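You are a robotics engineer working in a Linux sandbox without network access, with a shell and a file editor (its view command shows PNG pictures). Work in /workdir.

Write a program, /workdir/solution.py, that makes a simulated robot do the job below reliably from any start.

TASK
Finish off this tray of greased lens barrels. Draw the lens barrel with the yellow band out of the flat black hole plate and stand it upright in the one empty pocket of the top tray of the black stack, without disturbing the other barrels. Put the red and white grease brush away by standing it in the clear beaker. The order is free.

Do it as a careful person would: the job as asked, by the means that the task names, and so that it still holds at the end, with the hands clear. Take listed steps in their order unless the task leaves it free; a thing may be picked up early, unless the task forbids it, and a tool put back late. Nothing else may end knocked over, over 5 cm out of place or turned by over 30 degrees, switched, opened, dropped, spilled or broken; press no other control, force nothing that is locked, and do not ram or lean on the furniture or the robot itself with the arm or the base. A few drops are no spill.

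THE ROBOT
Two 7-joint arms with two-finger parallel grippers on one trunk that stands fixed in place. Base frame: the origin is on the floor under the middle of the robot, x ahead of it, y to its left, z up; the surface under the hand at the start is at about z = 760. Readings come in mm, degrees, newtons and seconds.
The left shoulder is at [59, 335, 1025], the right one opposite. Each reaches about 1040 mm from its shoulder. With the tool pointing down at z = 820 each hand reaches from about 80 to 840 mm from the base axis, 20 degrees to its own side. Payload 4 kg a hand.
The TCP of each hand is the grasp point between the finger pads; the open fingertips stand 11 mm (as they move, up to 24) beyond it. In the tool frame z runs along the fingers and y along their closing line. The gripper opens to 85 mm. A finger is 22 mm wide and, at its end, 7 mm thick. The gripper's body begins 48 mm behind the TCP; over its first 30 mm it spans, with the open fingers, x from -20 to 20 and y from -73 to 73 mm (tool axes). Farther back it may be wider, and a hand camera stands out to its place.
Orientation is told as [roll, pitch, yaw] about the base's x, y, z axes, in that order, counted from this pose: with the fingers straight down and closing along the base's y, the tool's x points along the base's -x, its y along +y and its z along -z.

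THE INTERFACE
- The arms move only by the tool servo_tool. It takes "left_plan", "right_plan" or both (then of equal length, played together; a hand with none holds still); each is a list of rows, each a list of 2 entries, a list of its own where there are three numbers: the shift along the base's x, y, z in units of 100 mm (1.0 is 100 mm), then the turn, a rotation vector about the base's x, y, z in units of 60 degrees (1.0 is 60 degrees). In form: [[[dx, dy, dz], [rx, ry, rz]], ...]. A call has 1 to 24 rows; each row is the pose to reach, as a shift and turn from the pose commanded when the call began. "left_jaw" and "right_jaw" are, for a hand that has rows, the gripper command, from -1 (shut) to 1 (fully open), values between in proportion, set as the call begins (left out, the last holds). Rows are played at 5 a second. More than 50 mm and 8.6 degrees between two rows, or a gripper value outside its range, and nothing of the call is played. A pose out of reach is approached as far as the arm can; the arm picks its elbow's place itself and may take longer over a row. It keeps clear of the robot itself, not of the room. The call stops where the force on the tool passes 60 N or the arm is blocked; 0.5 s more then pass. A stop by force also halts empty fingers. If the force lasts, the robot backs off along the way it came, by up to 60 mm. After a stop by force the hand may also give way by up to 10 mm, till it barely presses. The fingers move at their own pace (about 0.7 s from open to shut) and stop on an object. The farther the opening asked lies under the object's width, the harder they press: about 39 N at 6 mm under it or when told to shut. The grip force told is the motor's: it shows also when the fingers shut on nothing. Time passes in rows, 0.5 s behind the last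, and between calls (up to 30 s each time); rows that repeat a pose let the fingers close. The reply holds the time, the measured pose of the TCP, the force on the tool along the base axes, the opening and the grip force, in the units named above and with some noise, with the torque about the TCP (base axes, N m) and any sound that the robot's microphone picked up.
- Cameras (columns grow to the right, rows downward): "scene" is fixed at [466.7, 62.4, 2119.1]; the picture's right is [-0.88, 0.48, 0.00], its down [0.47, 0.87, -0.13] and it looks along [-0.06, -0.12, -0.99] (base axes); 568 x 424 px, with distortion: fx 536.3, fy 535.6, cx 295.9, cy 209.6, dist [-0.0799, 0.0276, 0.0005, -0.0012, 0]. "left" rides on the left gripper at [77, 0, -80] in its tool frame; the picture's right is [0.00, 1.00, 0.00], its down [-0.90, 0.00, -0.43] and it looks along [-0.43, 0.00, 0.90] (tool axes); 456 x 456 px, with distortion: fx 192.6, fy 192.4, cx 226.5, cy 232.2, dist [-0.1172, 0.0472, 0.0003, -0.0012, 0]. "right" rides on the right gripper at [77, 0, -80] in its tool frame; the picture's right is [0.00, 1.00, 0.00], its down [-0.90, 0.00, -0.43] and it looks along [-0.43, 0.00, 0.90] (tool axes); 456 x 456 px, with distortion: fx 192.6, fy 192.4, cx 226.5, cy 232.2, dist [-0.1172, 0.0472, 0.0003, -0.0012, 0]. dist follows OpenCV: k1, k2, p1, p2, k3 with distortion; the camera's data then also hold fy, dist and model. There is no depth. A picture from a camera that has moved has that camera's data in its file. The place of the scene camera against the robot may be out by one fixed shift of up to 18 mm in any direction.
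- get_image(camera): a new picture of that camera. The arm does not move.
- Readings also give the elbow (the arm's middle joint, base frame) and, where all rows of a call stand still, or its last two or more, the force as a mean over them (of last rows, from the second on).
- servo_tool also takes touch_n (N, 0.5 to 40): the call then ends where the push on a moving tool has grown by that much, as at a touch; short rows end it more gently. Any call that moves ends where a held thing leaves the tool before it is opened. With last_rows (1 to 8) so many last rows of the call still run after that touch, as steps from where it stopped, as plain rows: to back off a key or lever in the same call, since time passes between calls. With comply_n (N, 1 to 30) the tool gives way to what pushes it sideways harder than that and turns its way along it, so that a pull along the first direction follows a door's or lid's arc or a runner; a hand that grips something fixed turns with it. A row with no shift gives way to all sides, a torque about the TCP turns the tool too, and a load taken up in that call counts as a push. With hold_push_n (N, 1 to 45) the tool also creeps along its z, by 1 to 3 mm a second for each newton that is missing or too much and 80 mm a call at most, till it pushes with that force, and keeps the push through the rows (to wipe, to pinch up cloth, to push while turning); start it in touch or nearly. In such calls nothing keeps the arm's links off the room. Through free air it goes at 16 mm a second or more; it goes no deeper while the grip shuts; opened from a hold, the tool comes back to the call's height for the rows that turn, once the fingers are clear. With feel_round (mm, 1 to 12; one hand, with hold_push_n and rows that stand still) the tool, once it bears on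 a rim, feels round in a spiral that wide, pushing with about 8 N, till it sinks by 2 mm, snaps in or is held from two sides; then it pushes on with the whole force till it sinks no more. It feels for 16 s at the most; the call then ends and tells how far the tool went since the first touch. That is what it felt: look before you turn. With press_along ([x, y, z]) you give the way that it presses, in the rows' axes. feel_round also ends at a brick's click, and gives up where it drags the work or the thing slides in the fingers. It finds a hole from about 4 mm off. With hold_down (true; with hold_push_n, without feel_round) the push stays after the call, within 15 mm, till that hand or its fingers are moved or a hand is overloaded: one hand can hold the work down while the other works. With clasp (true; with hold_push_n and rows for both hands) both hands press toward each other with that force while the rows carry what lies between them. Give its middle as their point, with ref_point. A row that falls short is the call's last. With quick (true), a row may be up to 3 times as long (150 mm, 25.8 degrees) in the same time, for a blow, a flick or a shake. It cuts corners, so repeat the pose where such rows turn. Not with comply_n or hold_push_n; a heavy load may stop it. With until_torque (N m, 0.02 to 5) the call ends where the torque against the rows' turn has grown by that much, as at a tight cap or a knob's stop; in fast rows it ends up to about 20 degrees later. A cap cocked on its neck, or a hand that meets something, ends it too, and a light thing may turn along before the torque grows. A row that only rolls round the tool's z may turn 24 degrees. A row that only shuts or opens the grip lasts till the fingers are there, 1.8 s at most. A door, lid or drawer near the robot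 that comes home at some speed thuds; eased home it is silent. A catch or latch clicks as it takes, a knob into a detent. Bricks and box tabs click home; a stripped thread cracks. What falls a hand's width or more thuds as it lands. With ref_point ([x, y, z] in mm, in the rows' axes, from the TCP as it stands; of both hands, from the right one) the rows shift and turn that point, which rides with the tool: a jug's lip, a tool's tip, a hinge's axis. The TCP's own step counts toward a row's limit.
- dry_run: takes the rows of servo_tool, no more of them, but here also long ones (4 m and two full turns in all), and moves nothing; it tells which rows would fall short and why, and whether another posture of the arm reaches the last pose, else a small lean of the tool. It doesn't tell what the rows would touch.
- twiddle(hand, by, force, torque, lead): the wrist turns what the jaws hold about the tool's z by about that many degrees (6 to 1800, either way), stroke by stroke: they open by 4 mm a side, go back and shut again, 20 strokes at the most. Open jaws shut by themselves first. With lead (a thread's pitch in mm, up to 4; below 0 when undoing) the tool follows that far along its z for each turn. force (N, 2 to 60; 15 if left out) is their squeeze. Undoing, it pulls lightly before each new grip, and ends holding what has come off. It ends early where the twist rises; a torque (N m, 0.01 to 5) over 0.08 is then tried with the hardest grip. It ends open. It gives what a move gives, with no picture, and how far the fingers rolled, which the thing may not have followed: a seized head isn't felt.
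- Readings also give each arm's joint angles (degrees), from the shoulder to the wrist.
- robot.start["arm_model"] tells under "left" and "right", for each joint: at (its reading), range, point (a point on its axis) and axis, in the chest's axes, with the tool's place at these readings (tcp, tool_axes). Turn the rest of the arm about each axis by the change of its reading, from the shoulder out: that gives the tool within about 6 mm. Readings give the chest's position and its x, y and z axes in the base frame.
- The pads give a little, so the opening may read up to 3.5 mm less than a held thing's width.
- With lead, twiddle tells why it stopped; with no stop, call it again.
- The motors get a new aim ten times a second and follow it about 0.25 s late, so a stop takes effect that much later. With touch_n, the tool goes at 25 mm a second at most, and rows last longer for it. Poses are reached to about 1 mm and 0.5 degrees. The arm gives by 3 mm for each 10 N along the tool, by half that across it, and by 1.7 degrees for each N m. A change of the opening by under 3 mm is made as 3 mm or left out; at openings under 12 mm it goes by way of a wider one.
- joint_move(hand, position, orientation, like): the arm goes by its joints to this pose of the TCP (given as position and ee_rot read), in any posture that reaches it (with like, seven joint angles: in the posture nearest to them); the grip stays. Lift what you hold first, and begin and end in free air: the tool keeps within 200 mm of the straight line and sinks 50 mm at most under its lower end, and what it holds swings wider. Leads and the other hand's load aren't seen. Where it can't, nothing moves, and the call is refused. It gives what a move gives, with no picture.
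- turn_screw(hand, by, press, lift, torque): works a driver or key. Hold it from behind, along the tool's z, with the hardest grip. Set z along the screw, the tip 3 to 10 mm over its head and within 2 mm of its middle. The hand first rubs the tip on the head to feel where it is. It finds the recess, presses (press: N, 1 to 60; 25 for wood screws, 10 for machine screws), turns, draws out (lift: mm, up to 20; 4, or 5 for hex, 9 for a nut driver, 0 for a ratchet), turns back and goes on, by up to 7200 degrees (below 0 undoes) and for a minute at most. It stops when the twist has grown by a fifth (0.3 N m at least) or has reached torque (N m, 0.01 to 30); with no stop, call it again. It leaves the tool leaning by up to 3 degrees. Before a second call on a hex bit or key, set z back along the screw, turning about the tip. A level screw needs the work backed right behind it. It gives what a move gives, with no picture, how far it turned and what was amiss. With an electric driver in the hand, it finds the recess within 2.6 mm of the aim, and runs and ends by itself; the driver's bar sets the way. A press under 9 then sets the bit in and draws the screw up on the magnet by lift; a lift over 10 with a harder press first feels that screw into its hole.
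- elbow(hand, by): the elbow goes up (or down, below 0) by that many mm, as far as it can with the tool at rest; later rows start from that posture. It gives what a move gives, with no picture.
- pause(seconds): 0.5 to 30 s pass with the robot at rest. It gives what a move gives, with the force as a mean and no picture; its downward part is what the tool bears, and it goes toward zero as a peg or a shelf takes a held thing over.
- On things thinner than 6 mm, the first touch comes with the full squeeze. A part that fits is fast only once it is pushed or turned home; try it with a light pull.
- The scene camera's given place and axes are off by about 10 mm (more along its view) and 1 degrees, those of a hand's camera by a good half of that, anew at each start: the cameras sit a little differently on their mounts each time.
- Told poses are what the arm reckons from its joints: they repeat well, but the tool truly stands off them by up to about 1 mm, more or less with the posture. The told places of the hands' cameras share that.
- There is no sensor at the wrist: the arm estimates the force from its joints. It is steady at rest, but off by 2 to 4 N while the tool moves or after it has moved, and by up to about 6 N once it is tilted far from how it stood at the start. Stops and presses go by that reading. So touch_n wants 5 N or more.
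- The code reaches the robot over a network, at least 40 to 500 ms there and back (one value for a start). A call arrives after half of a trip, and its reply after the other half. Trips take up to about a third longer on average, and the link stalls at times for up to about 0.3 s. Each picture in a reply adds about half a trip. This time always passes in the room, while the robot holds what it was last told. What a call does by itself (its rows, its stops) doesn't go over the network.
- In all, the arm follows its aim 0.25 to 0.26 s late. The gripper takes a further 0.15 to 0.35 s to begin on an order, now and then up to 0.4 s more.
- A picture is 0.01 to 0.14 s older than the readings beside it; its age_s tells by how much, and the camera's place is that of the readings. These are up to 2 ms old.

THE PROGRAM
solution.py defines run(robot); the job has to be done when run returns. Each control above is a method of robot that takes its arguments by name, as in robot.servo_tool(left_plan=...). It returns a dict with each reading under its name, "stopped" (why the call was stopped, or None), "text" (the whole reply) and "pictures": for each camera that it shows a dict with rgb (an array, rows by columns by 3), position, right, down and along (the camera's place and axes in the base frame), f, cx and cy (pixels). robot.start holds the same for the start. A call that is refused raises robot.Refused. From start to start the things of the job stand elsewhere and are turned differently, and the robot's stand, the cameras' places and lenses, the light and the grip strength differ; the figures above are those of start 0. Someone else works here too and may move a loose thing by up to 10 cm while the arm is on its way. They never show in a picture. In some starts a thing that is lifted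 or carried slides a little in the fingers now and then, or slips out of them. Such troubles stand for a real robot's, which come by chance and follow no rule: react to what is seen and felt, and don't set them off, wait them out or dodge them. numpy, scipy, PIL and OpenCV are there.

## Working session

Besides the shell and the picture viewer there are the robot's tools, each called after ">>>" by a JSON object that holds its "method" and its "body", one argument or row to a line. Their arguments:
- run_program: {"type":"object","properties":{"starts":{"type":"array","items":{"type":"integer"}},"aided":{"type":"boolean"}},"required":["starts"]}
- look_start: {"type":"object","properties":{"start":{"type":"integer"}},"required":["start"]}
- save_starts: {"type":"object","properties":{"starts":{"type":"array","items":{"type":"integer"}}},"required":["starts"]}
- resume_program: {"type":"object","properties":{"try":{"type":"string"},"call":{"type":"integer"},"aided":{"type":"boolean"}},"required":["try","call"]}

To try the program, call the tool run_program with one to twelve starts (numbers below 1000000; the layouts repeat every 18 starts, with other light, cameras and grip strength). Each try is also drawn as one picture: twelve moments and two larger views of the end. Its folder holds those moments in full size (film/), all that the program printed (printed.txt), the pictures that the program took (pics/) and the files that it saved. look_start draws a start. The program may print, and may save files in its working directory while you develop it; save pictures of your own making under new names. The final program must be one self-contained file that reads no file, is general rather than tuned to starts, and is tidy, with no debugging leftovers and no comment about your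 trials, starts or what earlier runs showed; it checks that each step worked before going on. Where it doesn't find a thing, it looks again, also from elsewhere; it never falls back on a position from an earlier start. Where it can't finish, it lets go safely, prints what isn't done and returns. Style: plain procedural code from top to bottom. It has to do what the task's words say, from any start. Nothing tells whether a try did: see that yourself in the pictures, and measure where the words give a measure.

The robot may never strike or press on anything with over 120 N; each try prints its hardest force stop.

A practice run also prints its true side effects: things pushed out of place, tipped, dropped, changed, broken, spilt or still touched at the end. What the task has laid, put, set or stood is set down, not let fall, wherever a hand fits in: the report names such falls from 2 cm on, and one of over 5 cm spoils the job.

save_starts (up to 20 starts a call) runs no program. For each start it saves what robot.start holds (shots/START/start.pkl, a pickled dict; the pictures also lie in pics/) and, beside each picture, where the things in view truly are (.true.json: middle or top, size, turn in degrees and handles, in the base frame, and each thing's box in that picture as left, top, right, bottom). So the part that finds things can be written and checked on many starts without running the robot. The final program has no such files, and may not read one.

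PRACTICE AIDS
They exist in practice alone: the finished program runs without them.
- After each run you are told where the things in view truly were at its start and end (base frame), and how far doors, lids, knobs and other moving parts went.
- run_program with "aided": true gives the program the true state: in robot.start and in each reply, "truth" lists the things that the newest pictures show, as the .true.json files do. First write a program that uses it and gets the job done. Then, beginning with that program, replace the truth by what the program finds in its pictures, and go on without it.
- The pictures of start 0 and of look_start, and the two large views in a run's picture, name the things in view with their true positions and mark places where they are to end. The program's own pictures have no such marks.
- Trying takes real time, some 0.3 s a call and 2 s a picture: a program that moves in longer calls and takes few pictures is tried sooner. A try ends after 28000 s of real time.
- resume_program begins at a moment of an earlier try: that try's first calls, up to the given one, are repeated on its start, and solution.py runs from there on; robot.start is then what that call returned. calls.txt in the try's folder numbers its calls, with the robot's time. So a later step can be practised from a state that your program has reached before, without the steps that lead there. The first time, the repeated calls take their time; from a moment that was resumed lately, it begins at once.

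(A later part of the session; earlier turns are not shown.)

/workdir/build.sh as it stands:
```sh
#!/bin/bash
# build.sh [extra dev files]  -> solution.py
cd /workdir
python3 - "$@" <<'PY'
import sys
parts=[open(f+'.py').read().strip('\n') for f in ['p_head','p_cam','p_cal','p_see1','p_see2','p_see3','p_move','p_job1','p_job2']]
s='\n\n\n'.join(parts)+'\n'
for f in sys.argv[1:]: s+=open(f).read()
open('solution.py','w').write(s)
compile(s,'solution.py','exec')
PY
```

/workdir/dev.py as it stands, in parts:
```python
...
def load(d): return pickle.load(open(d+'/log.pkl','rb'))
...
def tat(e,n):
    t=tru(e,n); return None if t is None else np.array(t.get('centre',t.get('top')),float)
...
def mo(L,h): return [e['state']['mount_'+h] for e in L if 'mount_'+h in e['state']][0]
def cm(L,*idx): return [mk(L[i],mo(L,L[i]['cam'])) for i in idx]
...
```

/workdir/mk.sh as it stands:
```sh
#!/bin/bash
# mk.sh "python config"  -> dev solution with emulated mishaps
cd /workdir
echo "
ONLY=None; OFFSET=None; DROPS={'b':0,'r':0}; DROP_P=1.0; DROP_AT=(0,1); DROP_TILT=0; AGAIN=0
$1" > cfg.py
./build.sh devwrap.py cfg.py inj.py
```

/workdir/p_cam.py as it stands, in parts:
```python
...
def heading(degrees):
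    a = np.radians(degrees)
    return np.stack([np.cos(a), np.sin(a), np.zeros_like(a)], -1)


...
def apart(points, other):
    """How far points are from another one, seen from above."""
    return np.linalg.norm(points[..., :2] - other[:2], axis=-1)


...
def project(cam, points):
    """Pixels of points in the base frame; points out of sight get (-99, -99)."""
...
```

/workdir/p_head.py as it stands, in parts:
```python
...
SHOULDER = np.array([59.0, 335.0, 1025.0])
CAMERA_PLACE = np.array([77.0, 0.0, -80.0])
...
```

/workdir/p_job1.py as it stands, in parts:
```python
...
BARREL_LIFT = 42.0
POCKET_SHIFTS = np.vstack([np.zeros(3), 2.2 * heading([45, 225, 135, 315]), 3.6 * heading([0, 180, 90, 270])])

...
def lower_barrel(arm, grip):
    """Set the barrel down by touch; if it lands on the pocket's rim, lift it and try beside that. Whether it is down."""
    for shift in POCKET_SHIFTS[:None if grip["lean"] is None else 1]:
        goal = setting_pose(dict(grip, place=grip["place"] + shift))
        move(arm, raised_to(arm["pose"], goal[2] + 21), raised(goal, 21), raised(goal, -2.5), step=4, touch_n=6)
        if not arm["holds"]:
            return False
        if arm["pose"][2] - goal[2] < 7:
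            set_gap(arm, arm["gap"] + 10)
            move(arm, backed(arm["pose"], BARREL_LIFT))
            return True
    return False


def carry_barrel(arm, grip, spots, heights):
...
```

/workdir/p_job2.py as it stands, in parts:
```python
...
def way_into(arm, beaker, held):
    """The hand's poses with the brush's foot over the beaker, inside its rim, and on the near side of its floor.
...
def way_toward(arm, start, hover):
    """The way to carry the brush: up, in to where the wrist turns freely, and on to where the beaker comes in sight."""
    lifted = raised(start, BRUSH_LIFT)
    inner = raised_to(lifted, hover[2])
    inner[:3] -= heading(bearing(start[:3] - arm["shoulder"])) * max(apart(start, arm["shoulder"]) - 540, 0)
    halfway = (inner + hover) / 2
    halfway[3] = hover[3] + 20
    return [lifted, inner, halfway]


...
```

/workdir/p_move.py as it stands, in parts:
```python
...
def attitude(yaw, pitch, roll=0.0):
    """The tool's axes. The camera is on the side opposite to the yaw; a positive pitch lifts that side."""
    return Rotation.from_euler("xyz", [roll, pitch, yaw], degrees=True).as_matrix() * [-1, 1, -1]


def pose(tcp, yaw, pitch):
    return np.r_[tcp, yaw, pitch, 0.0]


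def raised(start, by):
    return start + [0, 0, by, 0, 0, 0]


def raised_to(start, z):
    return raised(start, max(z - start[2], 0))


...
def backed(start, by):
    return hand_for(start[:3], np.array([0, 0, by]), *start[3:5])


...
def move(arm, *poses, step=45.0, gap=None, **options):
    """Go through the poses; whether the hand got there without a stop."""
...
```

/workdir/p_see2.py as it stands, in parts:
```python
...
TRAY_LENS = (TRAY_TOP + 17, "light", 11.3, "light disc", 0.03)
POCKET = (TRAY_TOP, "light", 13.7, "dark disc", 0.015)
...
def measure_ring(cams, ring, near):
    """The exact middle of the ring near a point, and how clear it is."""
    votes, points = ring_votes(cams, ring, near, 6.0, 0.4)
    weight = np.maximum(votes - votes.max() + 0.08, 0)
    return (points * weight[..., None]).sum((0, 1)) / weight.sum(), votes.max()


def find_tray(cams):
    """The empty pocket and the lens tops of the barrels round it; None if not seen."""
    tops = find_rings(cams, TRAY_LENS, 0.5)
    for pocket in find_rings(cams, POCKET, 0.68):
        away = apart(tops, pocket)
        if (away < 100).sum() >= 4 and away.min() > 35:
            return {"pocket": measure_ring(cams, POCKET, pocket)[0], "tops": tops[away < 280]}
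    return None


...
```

View /workdir/v/a.png

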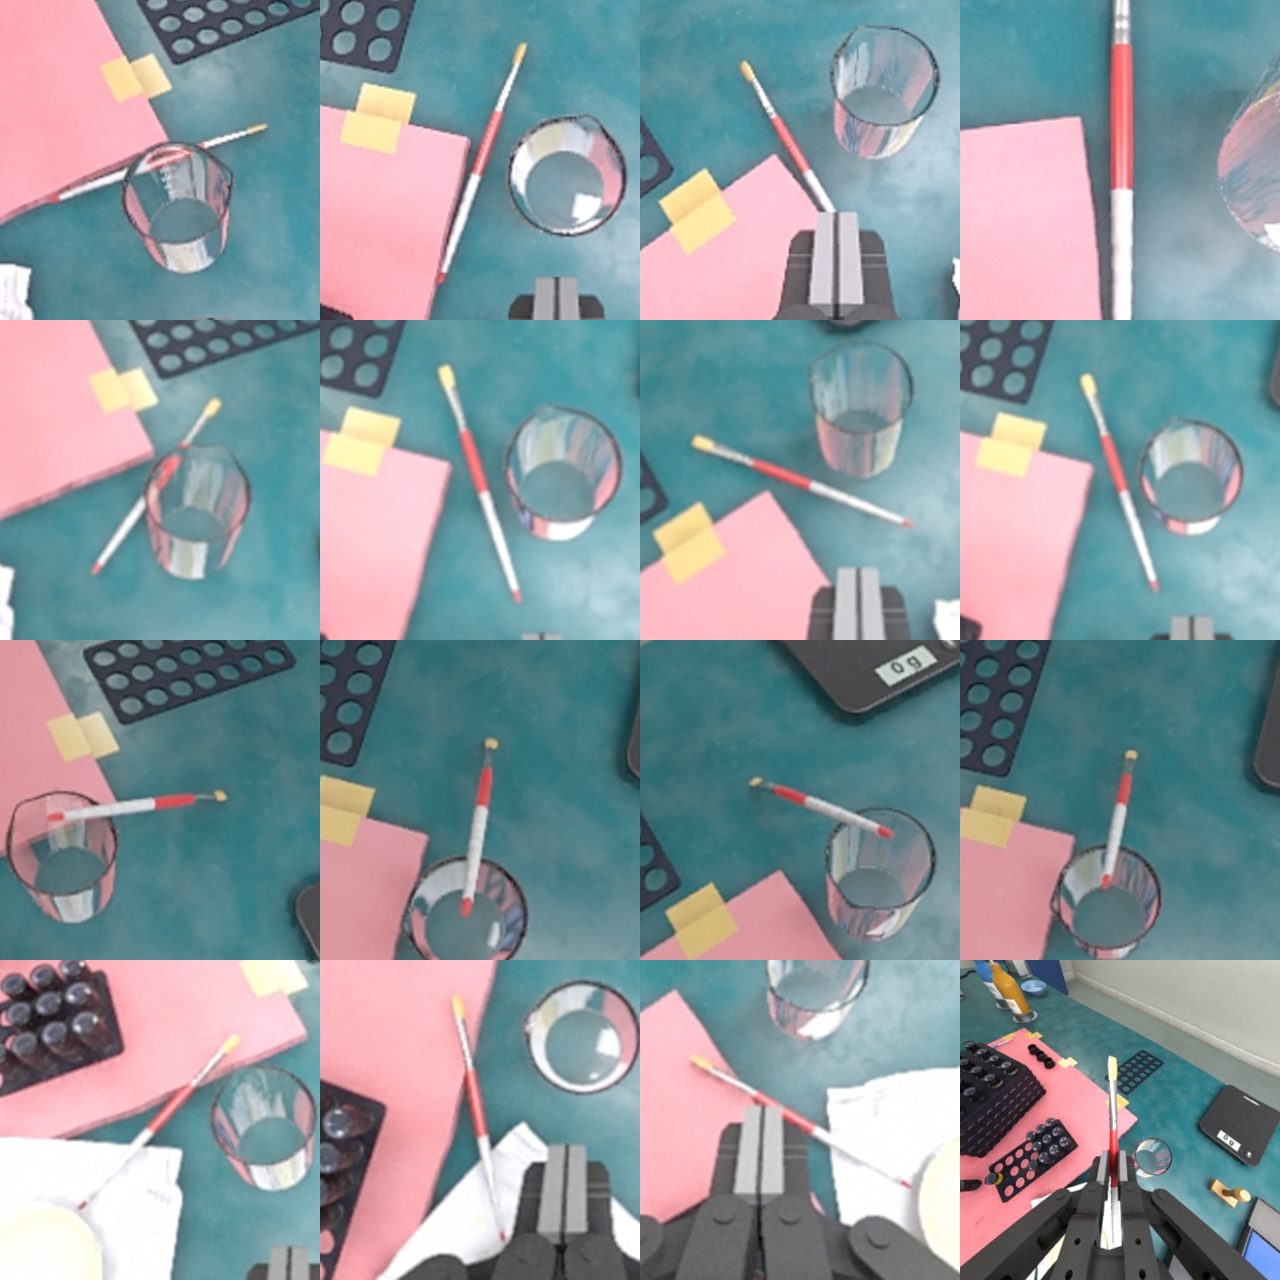

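```bash
cd /workdir && cat > t_h.py <<'PY'
from dev import *
L=load('runs/029_start1'); c=cm(L,23)[0]
arm={'shoulder':SHOULDER*[1,-1,1]}
for bk in ([700,-170,854.],[873,-122,854.]):
  bk=np.array(bk)
  for along,tilt in [(122,0),(145,0),(122,15),(175,0)]:
    ax=np.array([np.cos(np.radians(tilt)),0,np.sin(np.radians(tilt))])
    held=(np.array([0,0,20.])+(122-along)*ax,ax)
    hover=way_into(arm,bk,held)[0]; out=[]
    for back,p in [(170,32),(170,36),(200,32),(150,30)]:
        h=pose(hover[:3]-back*heading(hover[3]+170),hover[3]+20,p); R=attitude(*h[3:])
        c2=dict(c,place=h[:3]+R@CAMERA_PLACE,axes=R@np.array([[0,1,0],[-.9,0,-.43],[-.43,0,.9]]).T)
        px=project(c2,bk+34.5*heading(np.arange(0,360,30))); out.append((px.min(0).round().tolist(),px.max(0).round().tolist()))
    print(along,tilt,hover.round(),out)
PY
python3 t_h.py; grep -h -B2 "measure_ring (854" runs/028_start*/log.txt | grep -A2 " r 1[0-9] " | cut -c1-120 | head -40
```

```text
122 0 [ 732. -155.  994. -156.   64.    0.] [([256.0, 164.0], [304.0, 210.0]), ([255.0, 173.0], [303.0, 218.0]), ([266.0, 147.0], [314.0, 192.0]), ([249.0, 170.0], [299.0, 219.0])]
145 0 [ 742. -151. 1015. -156.   64.    0.] [([251.0, 176.0], [297.0, 220.0]), ([251.0, 185.0], [296.0, 228.0]), ([261.0, 160.0], [306.0, 202.0]), ([245.0, 182.0], [291.0, 228.0])]
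122 15 [ 731. -156.  989. -156.   79.    0.] [([257.0, 161.0], [306.0, 208.0]), ([256.0, 171.0], [305.0, 216.0]), ([267.0, 144.0], [315.0, 190.0]), ([250.0, 168.0], [300.0, 217.0])]
175 0 [ 753. -146. 1042. -156.   64.    0.] [([246.0, 190.0], [289.0, 231.0]), ([246.0, 199.0], [288.0, 240.0]), ([256.0, 175.0], [297.0, 215.0]), ([240.0, 195.0], [283.0, 238.0])]
122 0 [ 905. -107.  994. -155.   64.    0.] [([256.0, 164.0], [304.0, 210.0]), ([255.0, 173.0], [303.0, 218.0]), ([266.0, 147.0], [314.0, 192.0]), ([249.0, 170.0], [299.0, 219.0])]
145 0 [ 914. -103. 1015. -155.   64.    0.] [([251.0, 176.0], [297.0, 220.0]), ([251.0, 185.0], [296.0, 228.0]), ([261.0, 160.0], [306.0, 203.0]), ([245.0, 182.0], [291.0, 228.0])]
122 15 [ 904. -108.  989. -155.   79.    0.] [([257.0, 161.0], [306.0, 208.0]), ([256.0, 171.0], [305.0, 216.0]), ([267.0, 144.0], [315.0, 190.0]), ([250.0, 168.0], [300.0, 217.0])]
175 0 [ 926.  -97. 1042. -155.   64.    0.] [([246.0, 190.0], [289.0, 231.0]), ([246.0, 199.0], [288.0, 239.0]), ([256.0, 175.0], [297.0, 215.0]), ([240.0, 195.0], [283.0, 238.0])]
```

```bash
cd /workdir && cp p_job2.py old/p_job2_029.py && python3 - <<'PY'
s=open('p_job2.py').read()
s=s.replace('''    halfway = (inner + hover) / 2
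    halfway[3] = hover[3] + 20
    return [lifted, inner, halfway]
''','''    return [lifted, inner, pose(hover[:3] + 170 * heading(hover[3] - 10), hover[3] + 20, 32)]
''')
open('p_job2.py','w').write(s)
PY
./mk.sh "DROPS={'b':0,'r':0}"
```

```text
(no output)
```

>>> {"method": "run_program", "body": {
  "starts": [2003,13,706,201,403,908],
  "aided": true
}}

```text
start 2003: the program ran to its end; ended at 164 s after 94 calls; force stops 0; side effects: none; picture: runs/030_start2003/film.png
truly, at the start (base frame, mm): sample lens barrel middle [584.0, 94.0, 790.0], turned -90.0 degrees; front right pocket top [588.0, 217.0, 854.0], turned -77.0 degrees; grease brush middle [534.0, -161.0, 764.0], turned 65.0 degrees; beaker top [850.0, -120.0, 764.0], turned -90.0 degrees; lens barrel middle [578.0, 261.0, 872.0], turned -90.0 degrees; lens barrel middle [568.0, 305.0, 872.0], turned -90.0 degrees; lens barrel middle [633.0, 228.0, 872.0], turned -90.0 degrees; lens barrel middle [623.0, 272.0, 872.0], turned -90.0 degrees; lens barrel middle [558.0, 349.0, 872.0], turned -90.0 degrees; lens barrel middle [534.0, 128.0, 790.0], turned -150.0 degrees; lens barrel middle [613.0, 315.0, 872.0], turned -90.0 degrees; lens barrel middle [678.0, 238.0, 872.0], turned -90.0 degrees; lens barrel middle [603.0, 359.0, 872.0], turned -90.0 degrees; folded white wipe middle [507.0, -91.0, 765.0], its own corners [[511.0, -29.0, 761.0], [504.0, -29.0, 762.0], [500.0, -31.0, 763.0], [511.0, -33.0, 764.0]], 28% lying open; lens barrel middle [668.0, 282.0, 872.0], turned -90.0 degrees; black mesh dust cover middle [562.0, -321.0, 794.0], its own corners [[497.0, -278.0, 762.0], [458.0, -376.0, 763.0], [656.0, -420.0, 765.0], [654.0, -228.0, 762.0]], 65%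 lying open
truly, at the end (base frame, mm): sample lens barrel middle [589.0, 215.0, 872.0], turned -90.0 degrees; front right pocket top [588.0, 217.0, 854.0], turned -77.0 degrees; grease brush middle [873.0, -107.0, 854.0], turned 26.0 degrees; beaker top [850.0, -120.0, 764.0], turned -90.0 degrees; lens barrel middle [558.0, 349.0, 872.0], turned -90.0 degrees; lens barrel middle [568.0, 305.0, 872.0], turned -90.0 degrees; lens barrel middle [603.0, 359.0, 872.0], turned -90.0 degrees; lens barrel middle [613.0, 315.0, 872.0], turned -90.0 degrees; lens barrel middle [578.0, 261.0, 872.0], turned -90.0 degrees; lens barrel middle [648.0, 370.0, 872.0], turned -90.0 degrees; clear tray cover middle [569.0, -559.0, 858.0], turned -100.0 degrees; lens barrel middle [623.0, 272.0, 872.0], turned -90.0 degrees; clear tray cover middle [569.0, -559.0, 850.0], turned -100.0 degrees; lens barrel middle [658.0, 326.0, 872.0], turned -90.0 degrees; clear tray cover middle [569.0, -559.0, 841.0], turned -100.0 degrees; clear tray cover middle [569.0, -558.0, 833.0], turned -100.0 degrees
truly, parts that move: loupe case lid turns from 0 (shut) to 100 (open) degrees: -0 at the start, -0 to -0 on the way, -0 at the end
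37 true [584.  94. 790.] 0 err [-0. -0.  1.] tilt 2 ([45.0, 0.0], None, 0, [589.0, 216.0, 872.0], 45, 40.0, 940)
126 brush [ 541. -146.  764.] 65 -0 [122, 0, 1, True] [ 0. -0. 21.]
t 164 pics 36 takes 1/1 pokes 1

start 13: the program ran to its end; ended at 261 s after 153 calls; force stops 0; side effects: none; picture: runs/030_start13/film.png
truly, at the start (base frame, mm): sample lens barrel middle [534.0, -6.0, 790.0], turned -90.0 degrees; front right pocket top [538.0, 117.0, 854.0], turned -77.0 degrees; grease brush middle [484.0, -261.0, 764.0], turned 65.0 degrees; beaker top [800.0, -220.0, 764.0], turned -90.0 degrees; lens barrel middle [528.0, 161.0, 872.0], turned -90.0 degrees; lens barrel middle [583.0, 128.0, 872.0], turned -90.0 degrees; lens barrel middle [518.0, 205.0, 872.0], turned -90.0 degrees; lens barrel middle [573.0, 172.0, 872.0], turned -90.0 degrees; lens barrel middle [563.0, 215.0, 872.0], turned -90.0 degrees; lens barrel middle [508.0, 249.0, 872.0], turned -90.0 degrees; lens barrel middle [628.0, 138.0, 872.0], turned -90.0 degrees; lens barrel middle [618.0, 182.0, 872.0], turned -90.0 degrees; lens barrel middle [553.0, 259.0, 872.0], turned -90.0 degrees; lens barrel middle [608.0, 226.0, 872.0], turned -90.0 degrees; top blister tray middle [612.0, 203.0, 862.0], turned -77.0 degrees; lens barrel middle [484.0, 28.0, 790.0], turned -150.0 degrees
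truly, at the end (base frame, mm): sample lens barrel middle [541.0, 117.0, 872.0], turned -33.0 degrees; front right pocket top [539.0, 116.0, 854.0], turned -77.0 degrees; grease brush middle [824.0, -209.0, 855.0], turned 19.0 degrees; beaker top [800.0, -220.0, 764.0], turned -90.0 degrees; lens barrel middle [508.0, 248.0, 872.0], turned -90.0 degrees; lens barrel middle [553.0, 259.0, 872.0], turned -90.0 degrees; lens barrel middle [598.0, 269.0, 872.0], turned -90.0 degrees; lens barrel middle [518.0, 205.0, 872.0], turned -90.0 degrees; lens barrel middle [563.0, 215.0, 872.0], turned -90.0 degrees; black mesh dust cover middle [511.0, -422.0, 793.0], its own corners [[446.0, -378.0, 762.0], [409.0, -484.0, 762.0], [606.0, -520.0, 765.0], [605.0, -329.0, 762.0]], 66% lying open; greased lens barrel middle [642.0, 279.0, 872.0], turned -136.0 degrees; lens barrel middle [608.0, 226.0, 872.0], turned -90.0 degrees; lens barrel middle [529.0, 161.0, 872.0], turned -90.0 degrees; lens barrel middle [574.0, 171.0, 872.0], turned -90.0 degrees; greased lens barrel middle [653.0, 236.0, 872.0], turned -127.0 degrees; greased lens barrel middle [687.0, 290.0, 872.0], turned 155.0 degrees
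truly, parts that move: loupe case lid turns from 0 (shut) to 100 (open) degrees: -0 at the start, -0 to -0 on the way, -0 at the end
41 true [534.  -6. 790.] 0 err [0. 0. 0.] tilt 1 ([45.0, 0.0], None, 0, [539.0, 116.0, 872.0], 45, 40.0, 940)
101 true [455.  -7. 790.] 0 err [-0.  0. -0.] tilt 4 ([45.0, 0.0], None, 0, [540.0, 116.0, 872.0], 45, 40.0, 940)
128 true [450.  68. 790.] 0 err [ 0.  1. -1.] tilt 1 ([45.0, 0.0], None, 0, [539.0, 116.0, 872.0], 45, 40.0, 940)
221 brush [ 492. -247.  765.] 65 0 [122, 0, 1, True] [-0. -0. 20.]
t 261 pics 55 takes 3/1 pokes 12

start 706: the program ran to its end; ended at 197 s after 94 calls; force stops 0; side effects: none; picture: runs/030_start706/film.png
truly, at the start (base frame, mm): sample lens barrel middle [534.0, 44.0, 790.0], turned -90.0 degrees; front right pocket top [538.0, 167.0, 854.0], turned -77.0 degrees; grease brush middle [484.0, -211.0, 764.0], turned 65.0 degrees; beaker top [801.0, -131.0, 764.0], turned 103.0 degrees; lens barrel middle [528.0, 211.0, 872.0], turned -90.0 degrees; lens barrel middle [518.0, 255.0, 872.0], turned -90.0 degrees; lens barrel middle [508.0, 299.0, 872.0], turned -90.0 degrees; lens barrel middle [583.0, 178.0, 872.0], turned -90.0 degrees; lens barrel middle [573.0, 222.0, 872.0], turned -90.0 degrees; lens barrel middle [563.0, 265.0, 872.0], turned -90.0 degrees; lens barrel middle [553.0, 309.0, 872.0], turned -90.0 degrees; lens barrel middle [484.0, 78.0, 790.0], turned -150.0 degrees; folded white wipe middle [457.0, -141.0, 765.0], its own corners [[461.0, -79.0, 761.0], [454.0, -79.0, 762.0], [450.0, -81.0, 763.0], [461.0, -83.0, 764.0]], 28% lying open; lens barrel middle [628.0, 188.0, 872.0], turned -90.0 degrees; lens barrel middle [618.0, 232.0, 872.0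], turned -90.0 degrees; lens barrel middle [608.0, 276.0, 872.0], turned -90.0 degrees
truly, at the end (base frame, mm): sample lens barrel middle [539.0, 166.0, 872.0], turned -90.0 degrees; front right pocket top [538.0, 167.0, 854.0], turned -77.0 degrees; grease brush middle [823.0, -118.0, 855.0], turned 26.0 degrees; beaker top [801.0, -131.0, 764.0], turned 103.0 degrees; lens barrel middle [508.0, 299.0, 872.0], turned -90.0 degrees; lens barrel middle [553.0, 309.0, 872.0], turned -90.0 degrees; lens barrel middle [518.0, 255.0, 872.0], turned -90.0 degrees; lens barrel middle [598.0, 320.0, 872.0], turned -90.0 degrees; lens barrel middle [563.0, 265.0, 872.0], turned -90.0 degrees; lens barrel middle [608.0, 276.0, 872.0], turned -90.0 degrees; lens barrel middle [528.0, 211.0, 872.0], turned -90.0 degrees; greased lens barrel middle [642.0, 330.0, 872.0], turned -136.0 degrees; lens barrel middle [573.0, 222.0, 872.0], turned -90.0 degrees; black mesh dust cover middle [511.0, -372.0, 793.0], its own corners [[447.0, -328.0, 762.0], [409.0, -434.0, 762.0], [606.0, -470.0, 765.0], [605.0, -279.0, 762.0]], 66% lying open; clear tray cover middle [519.0, -609.0, 858.0], turned -100.0 degrees; top blister tray middle [612.0, 253.0, 862.0], turned -77.0 degrees
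truly, parts that move: loupe case lid turns from 0 (shut) to 100 (open) degrees: -0 at the start, -0 to -0 on the way, -0 at the end
44 true [534.  44. 790.] 0 err [-1. -0. -1.] tilt 4 ([45.0, 0.0], None, 0, [539.0, 166.0, 872.0], 45, 40.0, 940)
153 brush [ 491. -197.  765.] 65 0 [122, 0, 1, True] [-0. -1. 20.]
t 197 pics 36 takes 1/1 pokes 1

start 201: the program ran to its end; ended at 203 s after 126 calls; force stops 0; side effects: none; picture: runs/030_start201/film.png
truly, at the start (base frame, mm): sample lens barrel middle [484.0, 44.0, 790.0], turned -90.0 degrees; front right pocket top [488.0, 167.0, 854.0], turned -77.0 degrees; grease brush middle [434.0, -211.0, 764.0], turned 65.0 degrees; beaker top [803.0, -165.0, 764.0], turned 170.0 degrees; lens barrel middle [478.0, 211.0, 872.0], turned -90.0 degrees; lens barrel middle [468.0, 255.0, 872.0], turned -90.0 degrees; lens barrel middle [533.0, 178.0, 872.0], turned -90.0 degrees; lens barrel middle [523.0, 222.0, 872.0], turned -90.0 degrees; lens barrel middle [513.0, 265.0, 872.0], turned -90.0 degrees; lens barrel middle [458.0, 299.0, 872.0], turned -90.0 degrees; lens barrel middle [578.0, 188.0, 872.0], turned -90.0 degrees; lens barrel middle [568.0, 232.0, 872.0], turned -90.0 degrees; lens barrel middle [503.0, 309.0, 872.0], turned -90.0 degrees; lens barrel middle [558.0, 276.0, 872.0], turned -90.0 degrees; top blister tray middle [562.0, 253.0, 862.0], turned -77.0 degrees; lens barrel middle [548.0, 320.0, 872.0], turned -90.0 degrees
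truly, at the end (base frame, mm): sample lens barrel middle [488.0, 166.0, 872.0], turned -90.0 degrees; front right pocket top [488.0, 167.0, 854.0], turned -77.0 degrees; grease brush middle [873.0, -119.0, 823.0], turned 27.0 degrees; beaker top [803.0, -165.0, 764.0], turned 170.0 degrees; lens barrel middle [458.0, 299.0, 872.0], turned -90.0 degrees; lens barrel middle [503.0, 309.0, 872.0], turned -90.0 degrees; lens barrel middle [548.0, 320.0, 872.0], turned -90.0 degrees; lens barrel middle [468.0, 255.0, 872.0], turned -90.0 degrees; lens barrel middle [513.0, 265.0, 872.0], turned -90.0 degrees; greased lens barrel middle [592.0, 330.0, 872.0], turned -136.0 degrees; lens barrel middle [558.0, 276.0, 872.0], turned -90.0 degrees; greased lens barrel middle [602.0, 286.0, 872.0], turned -128.0 degrees; lens barrel middle [478.0, 211.0, 872.0], turned -90.0 degrees; lens barrel middle [523.0, 222.0, 872.0], turned -90.0 degrees; greased lens barrel middle [637.0, 340.0, 872.0], turned 155.0 degrees; top blister tray middle [562.0, 253.0, 862.0], turned -77.0 degrees
truly, parts that move: bench scale tare button slides from 0 (shut) to 2 (open) mm: -0 at the start, -0 to -0 on the way, -0 at the end
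46 true [484.  44. 790.] 0 err [-0.  0.  0.] tilt 6 ([45.0, 0.0], None, 0, [489.0, 167.0, 872.0], 45, 40.0, 940)
153 brush [ 440. -196.  764.] 65 0 [122, 0, 1, True] [-0. -0. 21.]
159 ['lower_brush'] stopped in row 5 (right hand): the held thing left the tool; the commanded pose 
Not done: the brush is not in the beaker; it lies where the hand can't take it.
t 191 pics 39 takes 1/1 pokes 1

start 403: the program ran to its end; ended at 157 s after 94 calls; force stops 0; side effects: none; picture: runs/030_start403/film.png
truly, at the start (base frame, mm): sample lens barrel middle [534.0, 94.0, 790.0], turned -90.0 degrees; front right pocket top [538.0, 217.0, 854.0], turned -77.0 degrees; grease brush middle [484.0, -161.0, 764.0], turned 65.0 degrees; beaker top [873.0, -122.0, 764.0], turned -147.0 degrees; lens barrel middle [528.0, 261.0, 872.0], turned -90.0 degrees; lens barrel middle [518.0, 305.0, 872.0], turned -90.0 degrees; lens barrel middle [583.0, 228.0, 872.0], turned -90.0 degrees; lens barrel middle [573.0, 272.0, 872.0], turned -90.0 degrees; lens barrel middle [508.0, 349.0, 872.0], turned -90.0 degrees; lens barrel middle [563.0, 315.0, 872.0], turned -90.0 degrees; lens barrel middle [628.0, 238.0, 872.0], turned -90.0 degrees; lens barrel middle [553.0, 359.0, 872.0], turned -90.0 degrees; lens barrel middle [618.0, 282.0, 872.0], turned -90.0 degrees; lens barrel middle [484.0, 128.0, 790.0], turned -150.0 degrees; lens barrel middle [608.0, 326.0, 872.0], turned -90.0 degrees; top blister tray middle [612.0, 303.0, 862.0], turned -77.0 degrees
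truly, at the end (base frame, mm): sample lens barrel middle [538.0, 216.0, 872.0], turned -90.0 degrees; front right pocket top [538.0, 217.0, 854.0], turned -77.0 degrees; grease brush middle [897.0, -106.0, 853.0], turned 23.0 degrees; beaker top [873.0, -122.0, 764.0], turned -147.0 degrees; lens barrel middle [508.0, 349.0, 872.0], turned -90.0 degrees; lens barrel middle [553.0, 359.0, 872.0], turned -90.0 degrees; lens barrel middle [518.0, 305.0, 872.0], turned -90.0 degrees; lens barrel middle [563.0, 315.0, 872.0], turned -90.0 degrees; lens barrel middle [598.0, 370.0, 872.0], turned -90.0 degrees; lens barrel middle [528.0, 261.0, 872.0], turned -90.0 degrees; lens barrel middle [608.0, 326.0, 872.0], turned -90.0 degrees; lens barrel middle [573.0, 272.0, 872.0], turned -90.0 degrees; clear tray cover middle [519.0, -559.0, 858.0], turned -100.0 degrees; greased lens barrel middle [642.0, 380.0, 872.0], turned -136.0 degrees; clear tray cover middle [519.0, -559.0, 850.0], turned -100.0 degrees; top blister tray middle [612.0, 303.0, 862.0], turned -77.0 degrees
truly, parts that move: bench scale tare button slides from 0 (shut) to 2 (open) mm: -0 at the start, -0 to -0 on the way, -0 at the end
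34 true [534.  94. 790.] 0 err [-1. -1. -0.] tilt 6 ([45.0, 0.0], None, 0, [538.0, 215.0, 872.0], 45, 40.0, 940)
119 brush [ 491. -147.  764.] 65 0 [122, 0, 1, True] [-0. -0. 21.]
t 157 pics 36 takes 1/1 pokes 1

start 908: the program ran to its end; ended at 162 s after 94 calls; force stops 0; side effects: none; picture: runs/030_start908/film.png
truly, at the start (base frame, mm): sample lens barrel middle [484.0, 44.0, 790.0], turned -90.0 degrees; front right pocket top [488.0, 167.0, 854.0], turned -77.0 degrees; grease brush middle [434.0, -211.0, 764.0], turned 65.0 degrees; beaker top [750.0, -170.0, 764.0], turned -90.0 degrees; lens barrel middle [478.0, 211.0, 872.0], turned -90.0 degrees; lens barrel middle [533.0, 178.0, 872.0], turned -90.0 degrees; lens barrel middle [523.0, 222.0, 872.0], turned -90.0 degrees; lens barrel middle [468.0, 255.0, 872.0], turned -90.0 degrees; lens barrel middle [578.0, 188.0, 872.0], turned -90.0 degrees; lens barrel middle [513.0, 265.0, 872.0], turned -90.0 degrees; lens barrel middle [568.0, 232.0, 872.0], turned -90.0 degrees; lens barrel middle [458.0, 299.0, 872.0], turned -90.0 degrees; greased lens barrel middle [622.0, 198.0, 872.0], turned -137.0 degrees; top blister tray middle [562.0, 253.0, 862.0], turned -77.0 degrees; lens barrel middle [558.0, 276.0, 872.0], turned -90.0 degrees; lens barrel middle [503.0, 309.0, 872.0], turned -90.0 degrees
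truly, at the end (base frame, mm): sample lens barrel middle [489.0, 166.0, 872.0], turned -89.0 degrees; front right pocket top [488.0, 167.0, 854.0], turned -77.0 degrees; grease brush middle [773.0, -157.0, 854.0], turned 26.0 degrees; beaker top [750.0, -170.0, 764.0], turned -90.0 degrees; lens barrel middle [458.0, 299.0, 872.0], turned -90.0 degrees; lens barrel middle [503.0, 309.0, 872.0], turned -90.0 degrees; lens barrel middle [548.0, 320.0, 872.0], turned -90.0 degrees; lens barrel middle [468.0, 255.0, 872.0], turned -90.0 degrees; lens barrel middle [513.0, 265.0, 872.0], turned -90.0 degrees; greased lens barrel middle [592.0, 330.0, 872.0], turned -136.0 degrees; lens barrel middle [558.0, 276.0, 872.0], turned -90.0 degrees; greased lens barrel middle [602.0, 286.0, 872.0], turned -128.0 degrees; lens barrel middle [478.0, 211.0, 872.0], turned -90.0 degrees; lens barrel middle [523.0, 222.0, 872.0], turned -90.0 degrees; greased lens barrel middle [637.0, 340.0, 872.0], turned 155.0 degrees; top blister tray middle [562.0, 253.0, 862.0], turned -77.0 degrees
36 true [484.  44. 790.] 0 err [-0. -0.  0.] tilt 10 ([45.0, 0.0], None, 0, [489.0, 166.0, 872.0], 45, 40.0, 940)
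124 brush [ 441. -196.  765.] 65 0 [122, 0, 1, True] [-0. -0. 20.]
t 162 pics 36 takes 1/1 pokes 1
```

```bash
cd /workdir; awk '/> take_barrel/{c++} c>=1' runs/030_start13/log.txt | head -64 | cut -c1-175; echo; awk '/> carry_brush/{c++} c>=1' runs/030_start201/log.txt | head -12 | cut -c1-200
```

```text
  40.8 > take_barrel
  45.0    l 9 [534.3  -6.6 857.7] [-0.2  0.1 44.9] gap 39.9 0.1 F [0.  1.2 0.3] [ 21  50 -30  71  25  65  83]  
  45.0    pic 12 left take_barrel
  45.0  = fit_barrel [[534.08, -5.3, 790.11], [0.0, 0.0, 1.0], 0.8]
  45.0  = shows_barrel True
  48.3    l 12 [535.   -4.9 816.2] [-0.2  0.1 44.9] gap 39.9 0.0 F [0.3 0.7 1.5] [ 21  53 -29  74  26  60  82]  
  49.5    l 1 [534.5  -4.9 816. ] [ 0.1  0.  44.9] gap 23.9 29.9 F [0.2 1.5 1. ] [ 21  53 -28  73  26  60  82]  
  49.5  = take_barrel  True cpu 0.04
  49.5 > carry_barrel
  51.6    l 7 [539.1 116.  939.7] [ 0.1  0.  44.9] gap 23.9 29.8 F [-0.6  1.5 -1.1] [  5  39 -34  78  22  70  94]  
  51.6       T sample lens barrel [538.0, 115.0, 915.0] -96.0 0
  51.6    pic 13 left carry_barrel
  51.6  = measure_ring (872.0, 'light') [[537.08, 116.63, 872.0], 0.8] cpu 0.00
  51.6 > lower_barrel
  54.7    l 14 [539.1 115.8 909.7] [ 0.2  0.  44.9] gap 23.9 30.1 F [-0.2  0.6  1. ] [  5  40 -33  81  23  66  93] stopped in row 11 (left hand): the force on the tool changed
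  54.7       T sample lens barrel [538.0, 115.0, 884.0] -96.0 0
  57.2    l 11 [541.  117.3 909.8] [-0.4  0.1 45.4] gap 23.9 29.8 F [-0.5  1.2  0.9] [  5  40 -33  81  23  65  93] stopped in row 9 (left hand): the force on the tool changed 
  57.2       T sample lens barrel [540.0, 116.0, 885.0] -95.0 1
  59.5    l 12 [537.6 114.2 916. ] [ 0.1  0.  44.9] gap 23.5 29.7 F [-0.1  2.2  1.2] [  5  40 -34  80  23  66  93] stopped in row 9 (left hand): the force on the tool changed 
  59.5       T sample lens barrel [536.0, 113.0, 890.0] -100.0 0
  61.4    l 9 [537.  118.3 911. ] [ 0.1  0.  44.9] gap 23.5 30.0 F [0.1 1.2 1.7] [  5  40 -33  81  23  66  93] stopped in row 6 (left hand): the force on the tool changed by a
  61.4       T sample lens barrel [536.0, 117.0, 885.0] -100.0 0
  63.5    l 11 [540.6 113.4 916.2] [-0.1 -0.1 44.9] gap 23.5 30.1 F [-1.2  1.3  1.2] [  6  40 -33  80  23  66  93] stopped in row 7 (left hand): the force on the tool changed 
  63.5       T sample lens barrel [540.0, 112.0, 890.0] -100.0 0
  65.0    l 9 [542.9 117.3 916.1] [-0.1 -0.1 45.4] gap 23.5 30.0 F [-0.4 -0.2  0.6] [  5  40 -33  80  23  66  93] stopped in row 5 (left hand): the force on the tool changed b
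  65.0       T sample lens barrel [542.0, 116.0, 890.0] -99.0 0
  66.9    l 10 [534.8 115.1 916.2] [ 0.  -0.1 44.8] gap 23.5 30.0 F [0.6 1.3 1.1] [  5  40 -34  81  23  66  93] stopped in row 6 (left hand): the force on the tool changed by 
  66.9       T sample lens barrel [534.0, 114.0, 890.0] -100.0 0
  69.1    l 10 [540.  119.8 911.2] [ 0.   0.3 44.8] gap 23.5 30.0 F [-0.9  0.2  1.3] [  4  40 -34  81  23  66  94] stopped in row 8 (left hand): the force on the tool changed 
  69.1       T sample lens barrel [539.0, 119.0, 885.0] -100.0 0
  71.2    l 11 [538.8 111.7 916.1] [-0.1 -0.1 45.3] gap 23.5 29.6 F [-0.2  2.3  1.6] [  6  40 -33  80  23  66  93] stopped in row 7 (left hand): the force on the tool changed 
  71.2       T sample lens barrel [538.0, 111.0, 890.0] -100.0 0
  71.2  = lower_barrel  False cpu 0.04
  74.0    l 10 [454.   -5.6 857.4] [ 0.1 -0.1 89.9] gap 23.5 29.5 F [ 0.9  0.9 -0.4] [ 28  41 -22  87  17  56  36]  
  74.0       T sample lens barrel [454.0, -7.0, 831.0] -55.0 0
  74.0 > lower_barrel
  77.6    l 14 [454.5  -5.8 816.3] [ 0.1 -0.1 89.9] gap 23.5 29.9 F [ 0.  -0.1  2.5] [ 28  45 -20  89  18  50  35] stopped in row 14 (left hand): the force on the tool changed
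  77.6       T sample lens barrel [455.0, -7.0, 790.0] -55.0 0
  78.9    l 1 [454.5  -5.8 816.2] [ 0.1 -0.1 89.9] gap 33.6 0.1 F [ 0.1 -0.1  2.1] [ 28  45 -20  89  18  50  35]  
  80.0    l 2 [454.5  -6.1 858.3] [ 0.1 -0.1 89.8] gap 33.6 0.0 F [-0.4  0.5  0. ] [ 28  41 -22  86  17  56  36]  
  80.0  = lower_barrel  True cpu 0.01
  80.0  = carry_barrel  False cpu 0.07
  80.0 > let_go
  80.0  = let_go  None cpu 0.00
  82.5    l 9 [470.4 -30.  980.3] [ -0.1 -15.  124.4] gap 33.6 0.0 F [-0.1  1.9  0.1] [ 38  48 -12  47  11 100   8]  
  82.5    pic 14 left seat_barrel
  85.2    l 9 [456.8 105.5 979.7] [-0.2 29.8 89.1] gap 33.6 0.2 F [ 0.  -0.4 -1.1] [-26  29 -53 102  -7  48  74]  
  85.2    pic 15 left seat_barrel
  88.1    l 9 [434.6 -40.1 979.5] [  0.3 -18.   59.2] gap 33.6 0.1 F [0.  1.8 0. ] [ 38  42 -33  67  36  89  50]  
  88.1    pic 16 left seat_barrel
  90.4    l 7 [416.8 -15.1 980.8] [  0.1 -17.9  14.2] gap 33.6 0.2 F [ 0.3 -0.3  0.5] [ 25  31 -45  90  42  69  84]  
  90.4    pic 17 left seat_barrel
  90.4  = find_barrel  [[454.94, -6.51, 789.66], [-0.07, -0.02, 1.0]] cpu 0.27
  93.1    l 8 [ 586.6  178.6 1068.4] [ -0.4 -17.7  42. ] gap 33.6 0.1 F [-1.4 -0.1  0.1] [  4  32 -39  69  37  83  96]  
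  93.1    pic 18 left seat_barrel
  95.4    l 7 [ 612.2  164.6 1070.5] [  0.2 -18.1  86.7] gap 33.6 0.1 F [-1.3  2.9  0.9] [ 18  46 -25  38  35 107  64]  
  95.4    pic 19 left seat_barrel
  98.1    l 9 [ 565.7  303.6 1048.3] [ -0.2  30.  116.5] gap 33.6 0.0 F [ 0.7 -0.1  0.8] [-42  27 -41  86 -12  62  73]  
  98.1    pic 20 left seat_barrel
 101.1    l 9 [ 632.4  202.9 1067.8] [ -0.1  -9.9 147.8] gap 33.6 0.0 F [-1.2  2.   0.5] [ 15  53   4  19   1 117  20]  ['left hand out of reach, approached as far as the arm 
 101.1    pic 21 left seat_barrel
 101.1  = find_rings (889.0, 'light') array(19, 3) cpu 0.23
 101.1  = find_rings (872.0, 'light') [[540.16, 115.77, 872.0]] cpu 0.23
 101.1  = measure_ring (872.0, 'light') [[539.57, 115.54, 872.0], 0.91] cpu 0.02

 152.8 > carry_brush
 156.2    r 12 [ 669.2 -188.8  994.8] [   0.    31.8 -137.1] gap 8.4 22.4 F [ 1.4  0.  -0.7] [ -1  30  -7  86 -24  42  53]  
 156.2       T grease brush [669.0, -189.0, 966.0] 43.0 34
 156.2    pic 32 right carry_brush
 156.2  = measure_ring (854.0, 'light') [[803.37, -163.9, 854.0], 0.7] cpu 0.01
 156.2  = carry_brush  True cpu 0.03
 156.2 > lower_brush
 158.8    r 9 [ 831.8 -151.4  996.1] [   0.1   63.5 -156.6] gap 0.8 0.0 F [ 0.2 -0.5 -2.3] [-18  52 -47  87 -38 -15  72] stopped in row 5 (right hand): the held thing left the tool; the commanded pose
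 158.8       T grease brush [856.0, -129.0, 838.0] 28.0 47
 158.8  = lower_brush  False cpu 0.00
 158.8 > let_go
 158.8  = let_go  None cpu 0.00
```

```bash
cd /workdir && cat > t_pk.py <<'PY'
from dev import *
import re
rows=[]
for f in sorted(glob.glob('runs/0[1-3]*/log.pkl')):
    d=f[:-8]
    try: L=load(d); m=mo(L,'left')
    except Exception: continue
    hv=[i for i,e in enumerate(L) if e['tag']=='carry_barrel' and e['cam']=='left' and abs(e['state']['left_position'][2]-940)<5 and e['state']['left_grasp_force']>5 and abs(e['state']['left_ee_rot'][1])<2]
    if not hv: continue
    i=hv[0]; e=L[i]
    tv=[j for j in range(i) if L[j]['tag']=='seat_barrel' and L[j]['cam']=='left'][-4:]
    T={}
    for j in tv:
        for t in L[j]['truth'] or []:
            c=t.get('centre',t.get('top'))
            if 'lens barrel' in t['name'] and c[2]==872: T[tuple(c)]=1
    pk=tat(e,'front right pocket'); b=tat(e,'sample lens barrel')
    if pk is None or b is None or len(T)<10: continue
    P=np.array(list(T))[:,:2]; A=np.array([45.9*heading(13)[:2],45*heading(103)[:2]])
    n=np.round((P-pk[:2])@np.linalg.inv(A)); X=np.c_[np.ones(len(n)),n]; pt=np.linalg.lstsq(X,P,rcond=None)[0][0]
    cams=cm(L,*tv); tr=find_tray(cams)
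    if tr is None: continue
    tops=np.array([measure_ring(cams,TRAY_LENS,t)[0] for t in tr['tops']])[:,:2]
    n=np.round((tops-tr['pocket'][:2])@np.linalg.inv(A)); X=np.c_[np.ones(len(n)),n]; lat=np.linalg.lstsq(X,tops,rcond=None)[0][0]
    hov=measure_ring(cm(L,i),POCKET,tr['pocket'])[0][:2]
    tcp=np.array(e['state']['left_position'][:2]); off=b[:2]-tcp
    r=np.r_[tr['pocket'][:2]-pt,lat-pt,hov-pt,off]; rows.append(r); print(d[5:],r.round(1), e['state']['left_ee_rot'][2])
rows=np.array(rows); np.save('pk.npy',rows)
np.set_printoptions(precision=2)
print('mean',rows.mean(0),'sd',rows.std(0))
for k,nm in enumerate(['views','lattice','hover']):
    e=rows[:,2*k:2*k+2]+rows[:,6:]; print(nm,e.mean(0),e.std(0),np.percentile(np.linalg.norm(e,axis=1),[50,80,95,100]))
for a,b in [(0,2),(1,2)]:
    e=(rows[:,2*a:2*a+2]+rows[:,2*b:2*b+2])/2+rows[:,6:]; print(a,b,e.mean(0),e.std(0),np.percentile(np.linalg.norm(e,axis=1),[50,80,95,100]))
PY
time python3 t_pk.py
```

```text
010_start1 [ 0.2 -1.4  0.1  0.1 -0.1 -1.2 -1.  -0.8] 30.4
011_start2 [-0.4 -1.1 -0.8  0.7 -1.  -1.5  0.8 -0.1] 29.9
011_start201 [ 0.  -0.7 -0.1  0.6 -0.7 -1.4 -0.7  0.1] 44.7
011_start908 [-0.1 -1.5 -0.2  0.2 -0.7 -1.9 -0.9 -0.7] 29.7
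012_start1 [ 0.4 -1.4  0.2  0.1 -0.6 -1.3 -0.5 -0.3] 45.1
012_start5 [-2.1 -0.8 -0.2  0.6 -1.5 -2.   0.  -0.3] 45.1
012_start8 [ 0.1 -1.   0.2  0.5  0.2 -1.2 -1.4 -0.3] 45.0
013_start3 [ 0.6  0.1  0.4  1.5 -0.1 -0.4 -2.1 -2. ] 44.7
013_start4 [-0.3  0.7  0.1  1.8 -0.2 -0.6 -0.6 -0.6] 45.1
014_start13 [ 0.1 -0.7  0.5  0.9 -0.9 -0.7  0.5  0.4] 45.1
017_start17 [-0.4 -0.5 -0.5  1.  -1.6 -0.8 -1.2 -1.2] 44.9
017_start4 [ 0.3 -0.7 -0.   1.4 -1.4 -0.6 -1.1 -1. ] 44.8
019_start11 [ 0.7 -0.9  0.4  0.8 -0.8 -1.5 -0.5 -1.3] 60.0
019_start6 [ 0.4 -0.9  0.1  0.5 -0.9 -1.6 -0.8 -1.2] 59.8
019_start7 [-0.3 -0.4 -0.7  2.  -0.6  0.5 -0.3 -1.8] 60.3
019_start8 [ 1.  -1.1  0.3  0.5 -1.9 -2.6 -1.  -0.5] 60.1
020_start16 [ 1.2 -0.8  0.6  0.9 -0.5 -1.4 -0.7 -1. ] 45.0
020_start2 [-0.3 -1.3 -0.6  0.7 -1.  -1.5 -0.5 -1.3] 45.0
022_start13 [ 0.8 -1.4  0.3  0.9 -0.8 -0.6 -0.7 -0.8] 45.0
022_start2003 [ 0.6 -1.9 -0.1  0.2 -1.2 -2.2 -0.7  0.1] 45.0
022_start201 [ 0.1 -0.7 -0.2  0.6 -0.3 -0.5 -0.2 -1.1] 44.8
022_start403 [-0.  -1.9 -0.6  0.2 -1.3 -2.  -0.4  0. ] 45.0
022_start706 [ 0.9 -1.5  0.4  0.1 -1.  -1.4 -0.3  0.3] 45.3
022_start908 [ 0.1 -1.6 -0.1 -0.1 -0.3 -2.  -0.3  0.9] 45.3
030_start13 [ 0.8 -1.5  0.2  0.8 -1.2 -0.8 -1.1 -1. ] 44.9
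030_start2003 [ 0.3 -1.7 -0.1  0.2 -1.2 -2.1 -0.6  0.5] 45.3
030_start201 [ 0.3 -0.6 -0.1  0.7 -0.  -0.5 -0.6  0.4] 45.2
030_start403 [-0.1 -2.2 -0.7 -0.2 -1.3 -2.3  0.4  0.3] 45.0
030_start706 [ 0.9 -1.5  0.5  0.2 -0.8 -1.3  0.   0. ] 45.2
030_start908 [ 0.3 -1.6  0.   0.1 -0.8 -1.6 -0.2  0.1] 45.0
mean [ 0.2  -1.08 -0.02  0.62 -0.82 -1.3  -0.56 -0.47] sd [0.6  0.61 0.38 0.53 0.51 0.67 0.57 0.71]
views [-0.35 -1.55] [0.69 0.66] [1.85 2.31 2.46 2.7 ]
lattice [-0.57  0.15] [0.57 0.55] [0.93 1.24 1.68 1.77]
hover [-1.38 -1.77] [0.67 0.69] [2.25 3.05 3.39 4.23]
0 2 [-0.87 -1.66] [0.57 0.62] [1.95 2.59 2.85 2.93]
1 2 [-0.98 -0.81] [0.56 0.58] [1.29 1.97 2.4  2.5 ]
real	0m24.940s
user	0m23.823s
sys	0m1.347s
```

```bash
cd /workdir && cp p_see2.py old/p_see2_030.py && cp p_job1.py old/p_job1_030.py && python3 - <<'PY'
s=open('p_see2.py').read()
s=s.replace('''def find_tray(cams):''','''def on_grid(tops, pocket):
    """The pocket's middle as the rows and columns of the barrels give it, which is more exact than its faint rim."""
    offsets = (tops - pocket)[:, :2]
    x, y = offsets[np.argmin(apart(tops, pocket))]
    steps = offsets @ np.linalg.inv([[x, y], [-y, x]])
    regular = np.abs(steps - steps.round()).max(1) < 0.3
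    shift = np.linalg.lstsq(np.insert(steps[regular].round(), 0, 1, axis=1), offsets[regular], rcond=None)[0][0]
    return pocket + np.r_[shift, 0] if np.linalg.norm(shift) < 4 else pocket


def find_tray(cams):''')
s=s.replace('''            return {"pocket": measure_ring(cams, POCKET, pocket)[0], "tops": tops[away < 280]}''','''            tops = np.array([measure_ring(cams, TRAY_LENS, top)[0] for top in tops[away < 280]])
            return {"pocket": on_grid(tops, measure_ring(cams, POCKET, pocket)[0]), "tops": tops}''')
open('p_see2.py','w').write(s)
s=open('p_job1.py').read()
s=s.replace('''2.2 * heading([45, 225, 135, 315]), 3.6 * heading([0, 180, 90, 270])])''','''2.1 * heading(np.arange(0, 360, 60)), 3.7 * heading(np.arange(30, 360, 60))])''')
s=s.replace('''        move(arm, raised_to(arm["pose"], goal[2] + 21), raised(goal, 21), raised(goal, -2.5), step=4, touch_n=6)
        if not arm["holds"]:
            return False
''','''        move(arm, raised(goal, 21), raised(goal, -2.5), step=4, touch_n=6)
        if not arm["holds"]:
            return False
''')
s=s.replace('''            move(arm, backed(arm["pose"], BARREL_LIFT))
            return True
    return False
''','''            move(arm, backed(arm["pose"], BARREL_LIFT))
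            return True
        move(arm, raised(goal, 24))
    return False
''')
open('p_job1.py','w').write(s)
PY
python3 t_pk.py | tail -8; sed -n '/^def lower_barrel/,/^def carry/p' p_job1.py
```

```text
030_start706 [ 0.5  0.2  0.5  0.2 -0.8 -1.3  0.   0. ] 45.2
030_start908 [ 0.   0.1  0.   0.1 -0.8 -1.6 -0.2  0.1] 45.0
mean [-0.02  0.62 -0.02  0.62 -0.82 -1.3  -0.56 -0.47] sd [0.38 0.53 0.38 0.53 0.51 0.67 0.57 0.71]
views [-0.57  0.15] [0.57 0.55] [0.93 1.24 1.68 1.77]
lattice [-0.58  0.15] [0.57 0.55] [0.93 1.24 1.68 1.77]
hover [-1.38 -1.77] [0.67 0.68] [2.25 3.05 3.4  4.23]
0 2 [-0.98 -0.81] [0.56 0.58] [1.29 1.97 2.4  2.51]
1 2 [-0.98 -0.81] [0.56 0.58] [1.28 1.97 2.4  2.51]
def lower_barrel(arm, grip):
    """Set the barrel down by touch; if it lands on the pocket's rim, lift it and try beside that. Whether it is down."""
    for shift in POCKET_SHIFTS[:None if grip["lean"] is None else 1]:
        goal = setting_pose(dict(grip, place=grip["place"] + shift))
        move(arm, raised(goal, 21), raised(goal, -2.5), step=4, touch_n=6)
        if not arm["holds"]:
            return False
        if arm["pose"][2] - goal[2] < 7:
            set_gap(arm, arm["gap"] + 10)
            move(arm, backed(arm["pose"], BARREL_LIFT))
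            return True
        move(arm, raised(goal, 24))
    return False


def carry_barrel(arm, grip, spots, heights):
```

```bash
cd /workdir && sed -i 's/^        move(arm, raised(goal, 24))$/        move(arm, raised(arm["pose"], 12))/' p_job1.py && ./build.sh devwrap.py && cat > res.py <<'PY'
import sys,glob,re,numpy as np
for d in sorted(glob.glob('runs/%s_*'%sys.argv[1])):
    t=open(d+'/log.txt').read()
    ev=[l.split()[0]+':'+('L' if ' l ' in l[:14] else 'R') for l in t.split('\n') if 'left the tool' in l]
    print(d[5:],'takes',t.count('> take_barrel'),t.count('> take_brush'),'slips',ev)
PY
```

```text
(no output)
```

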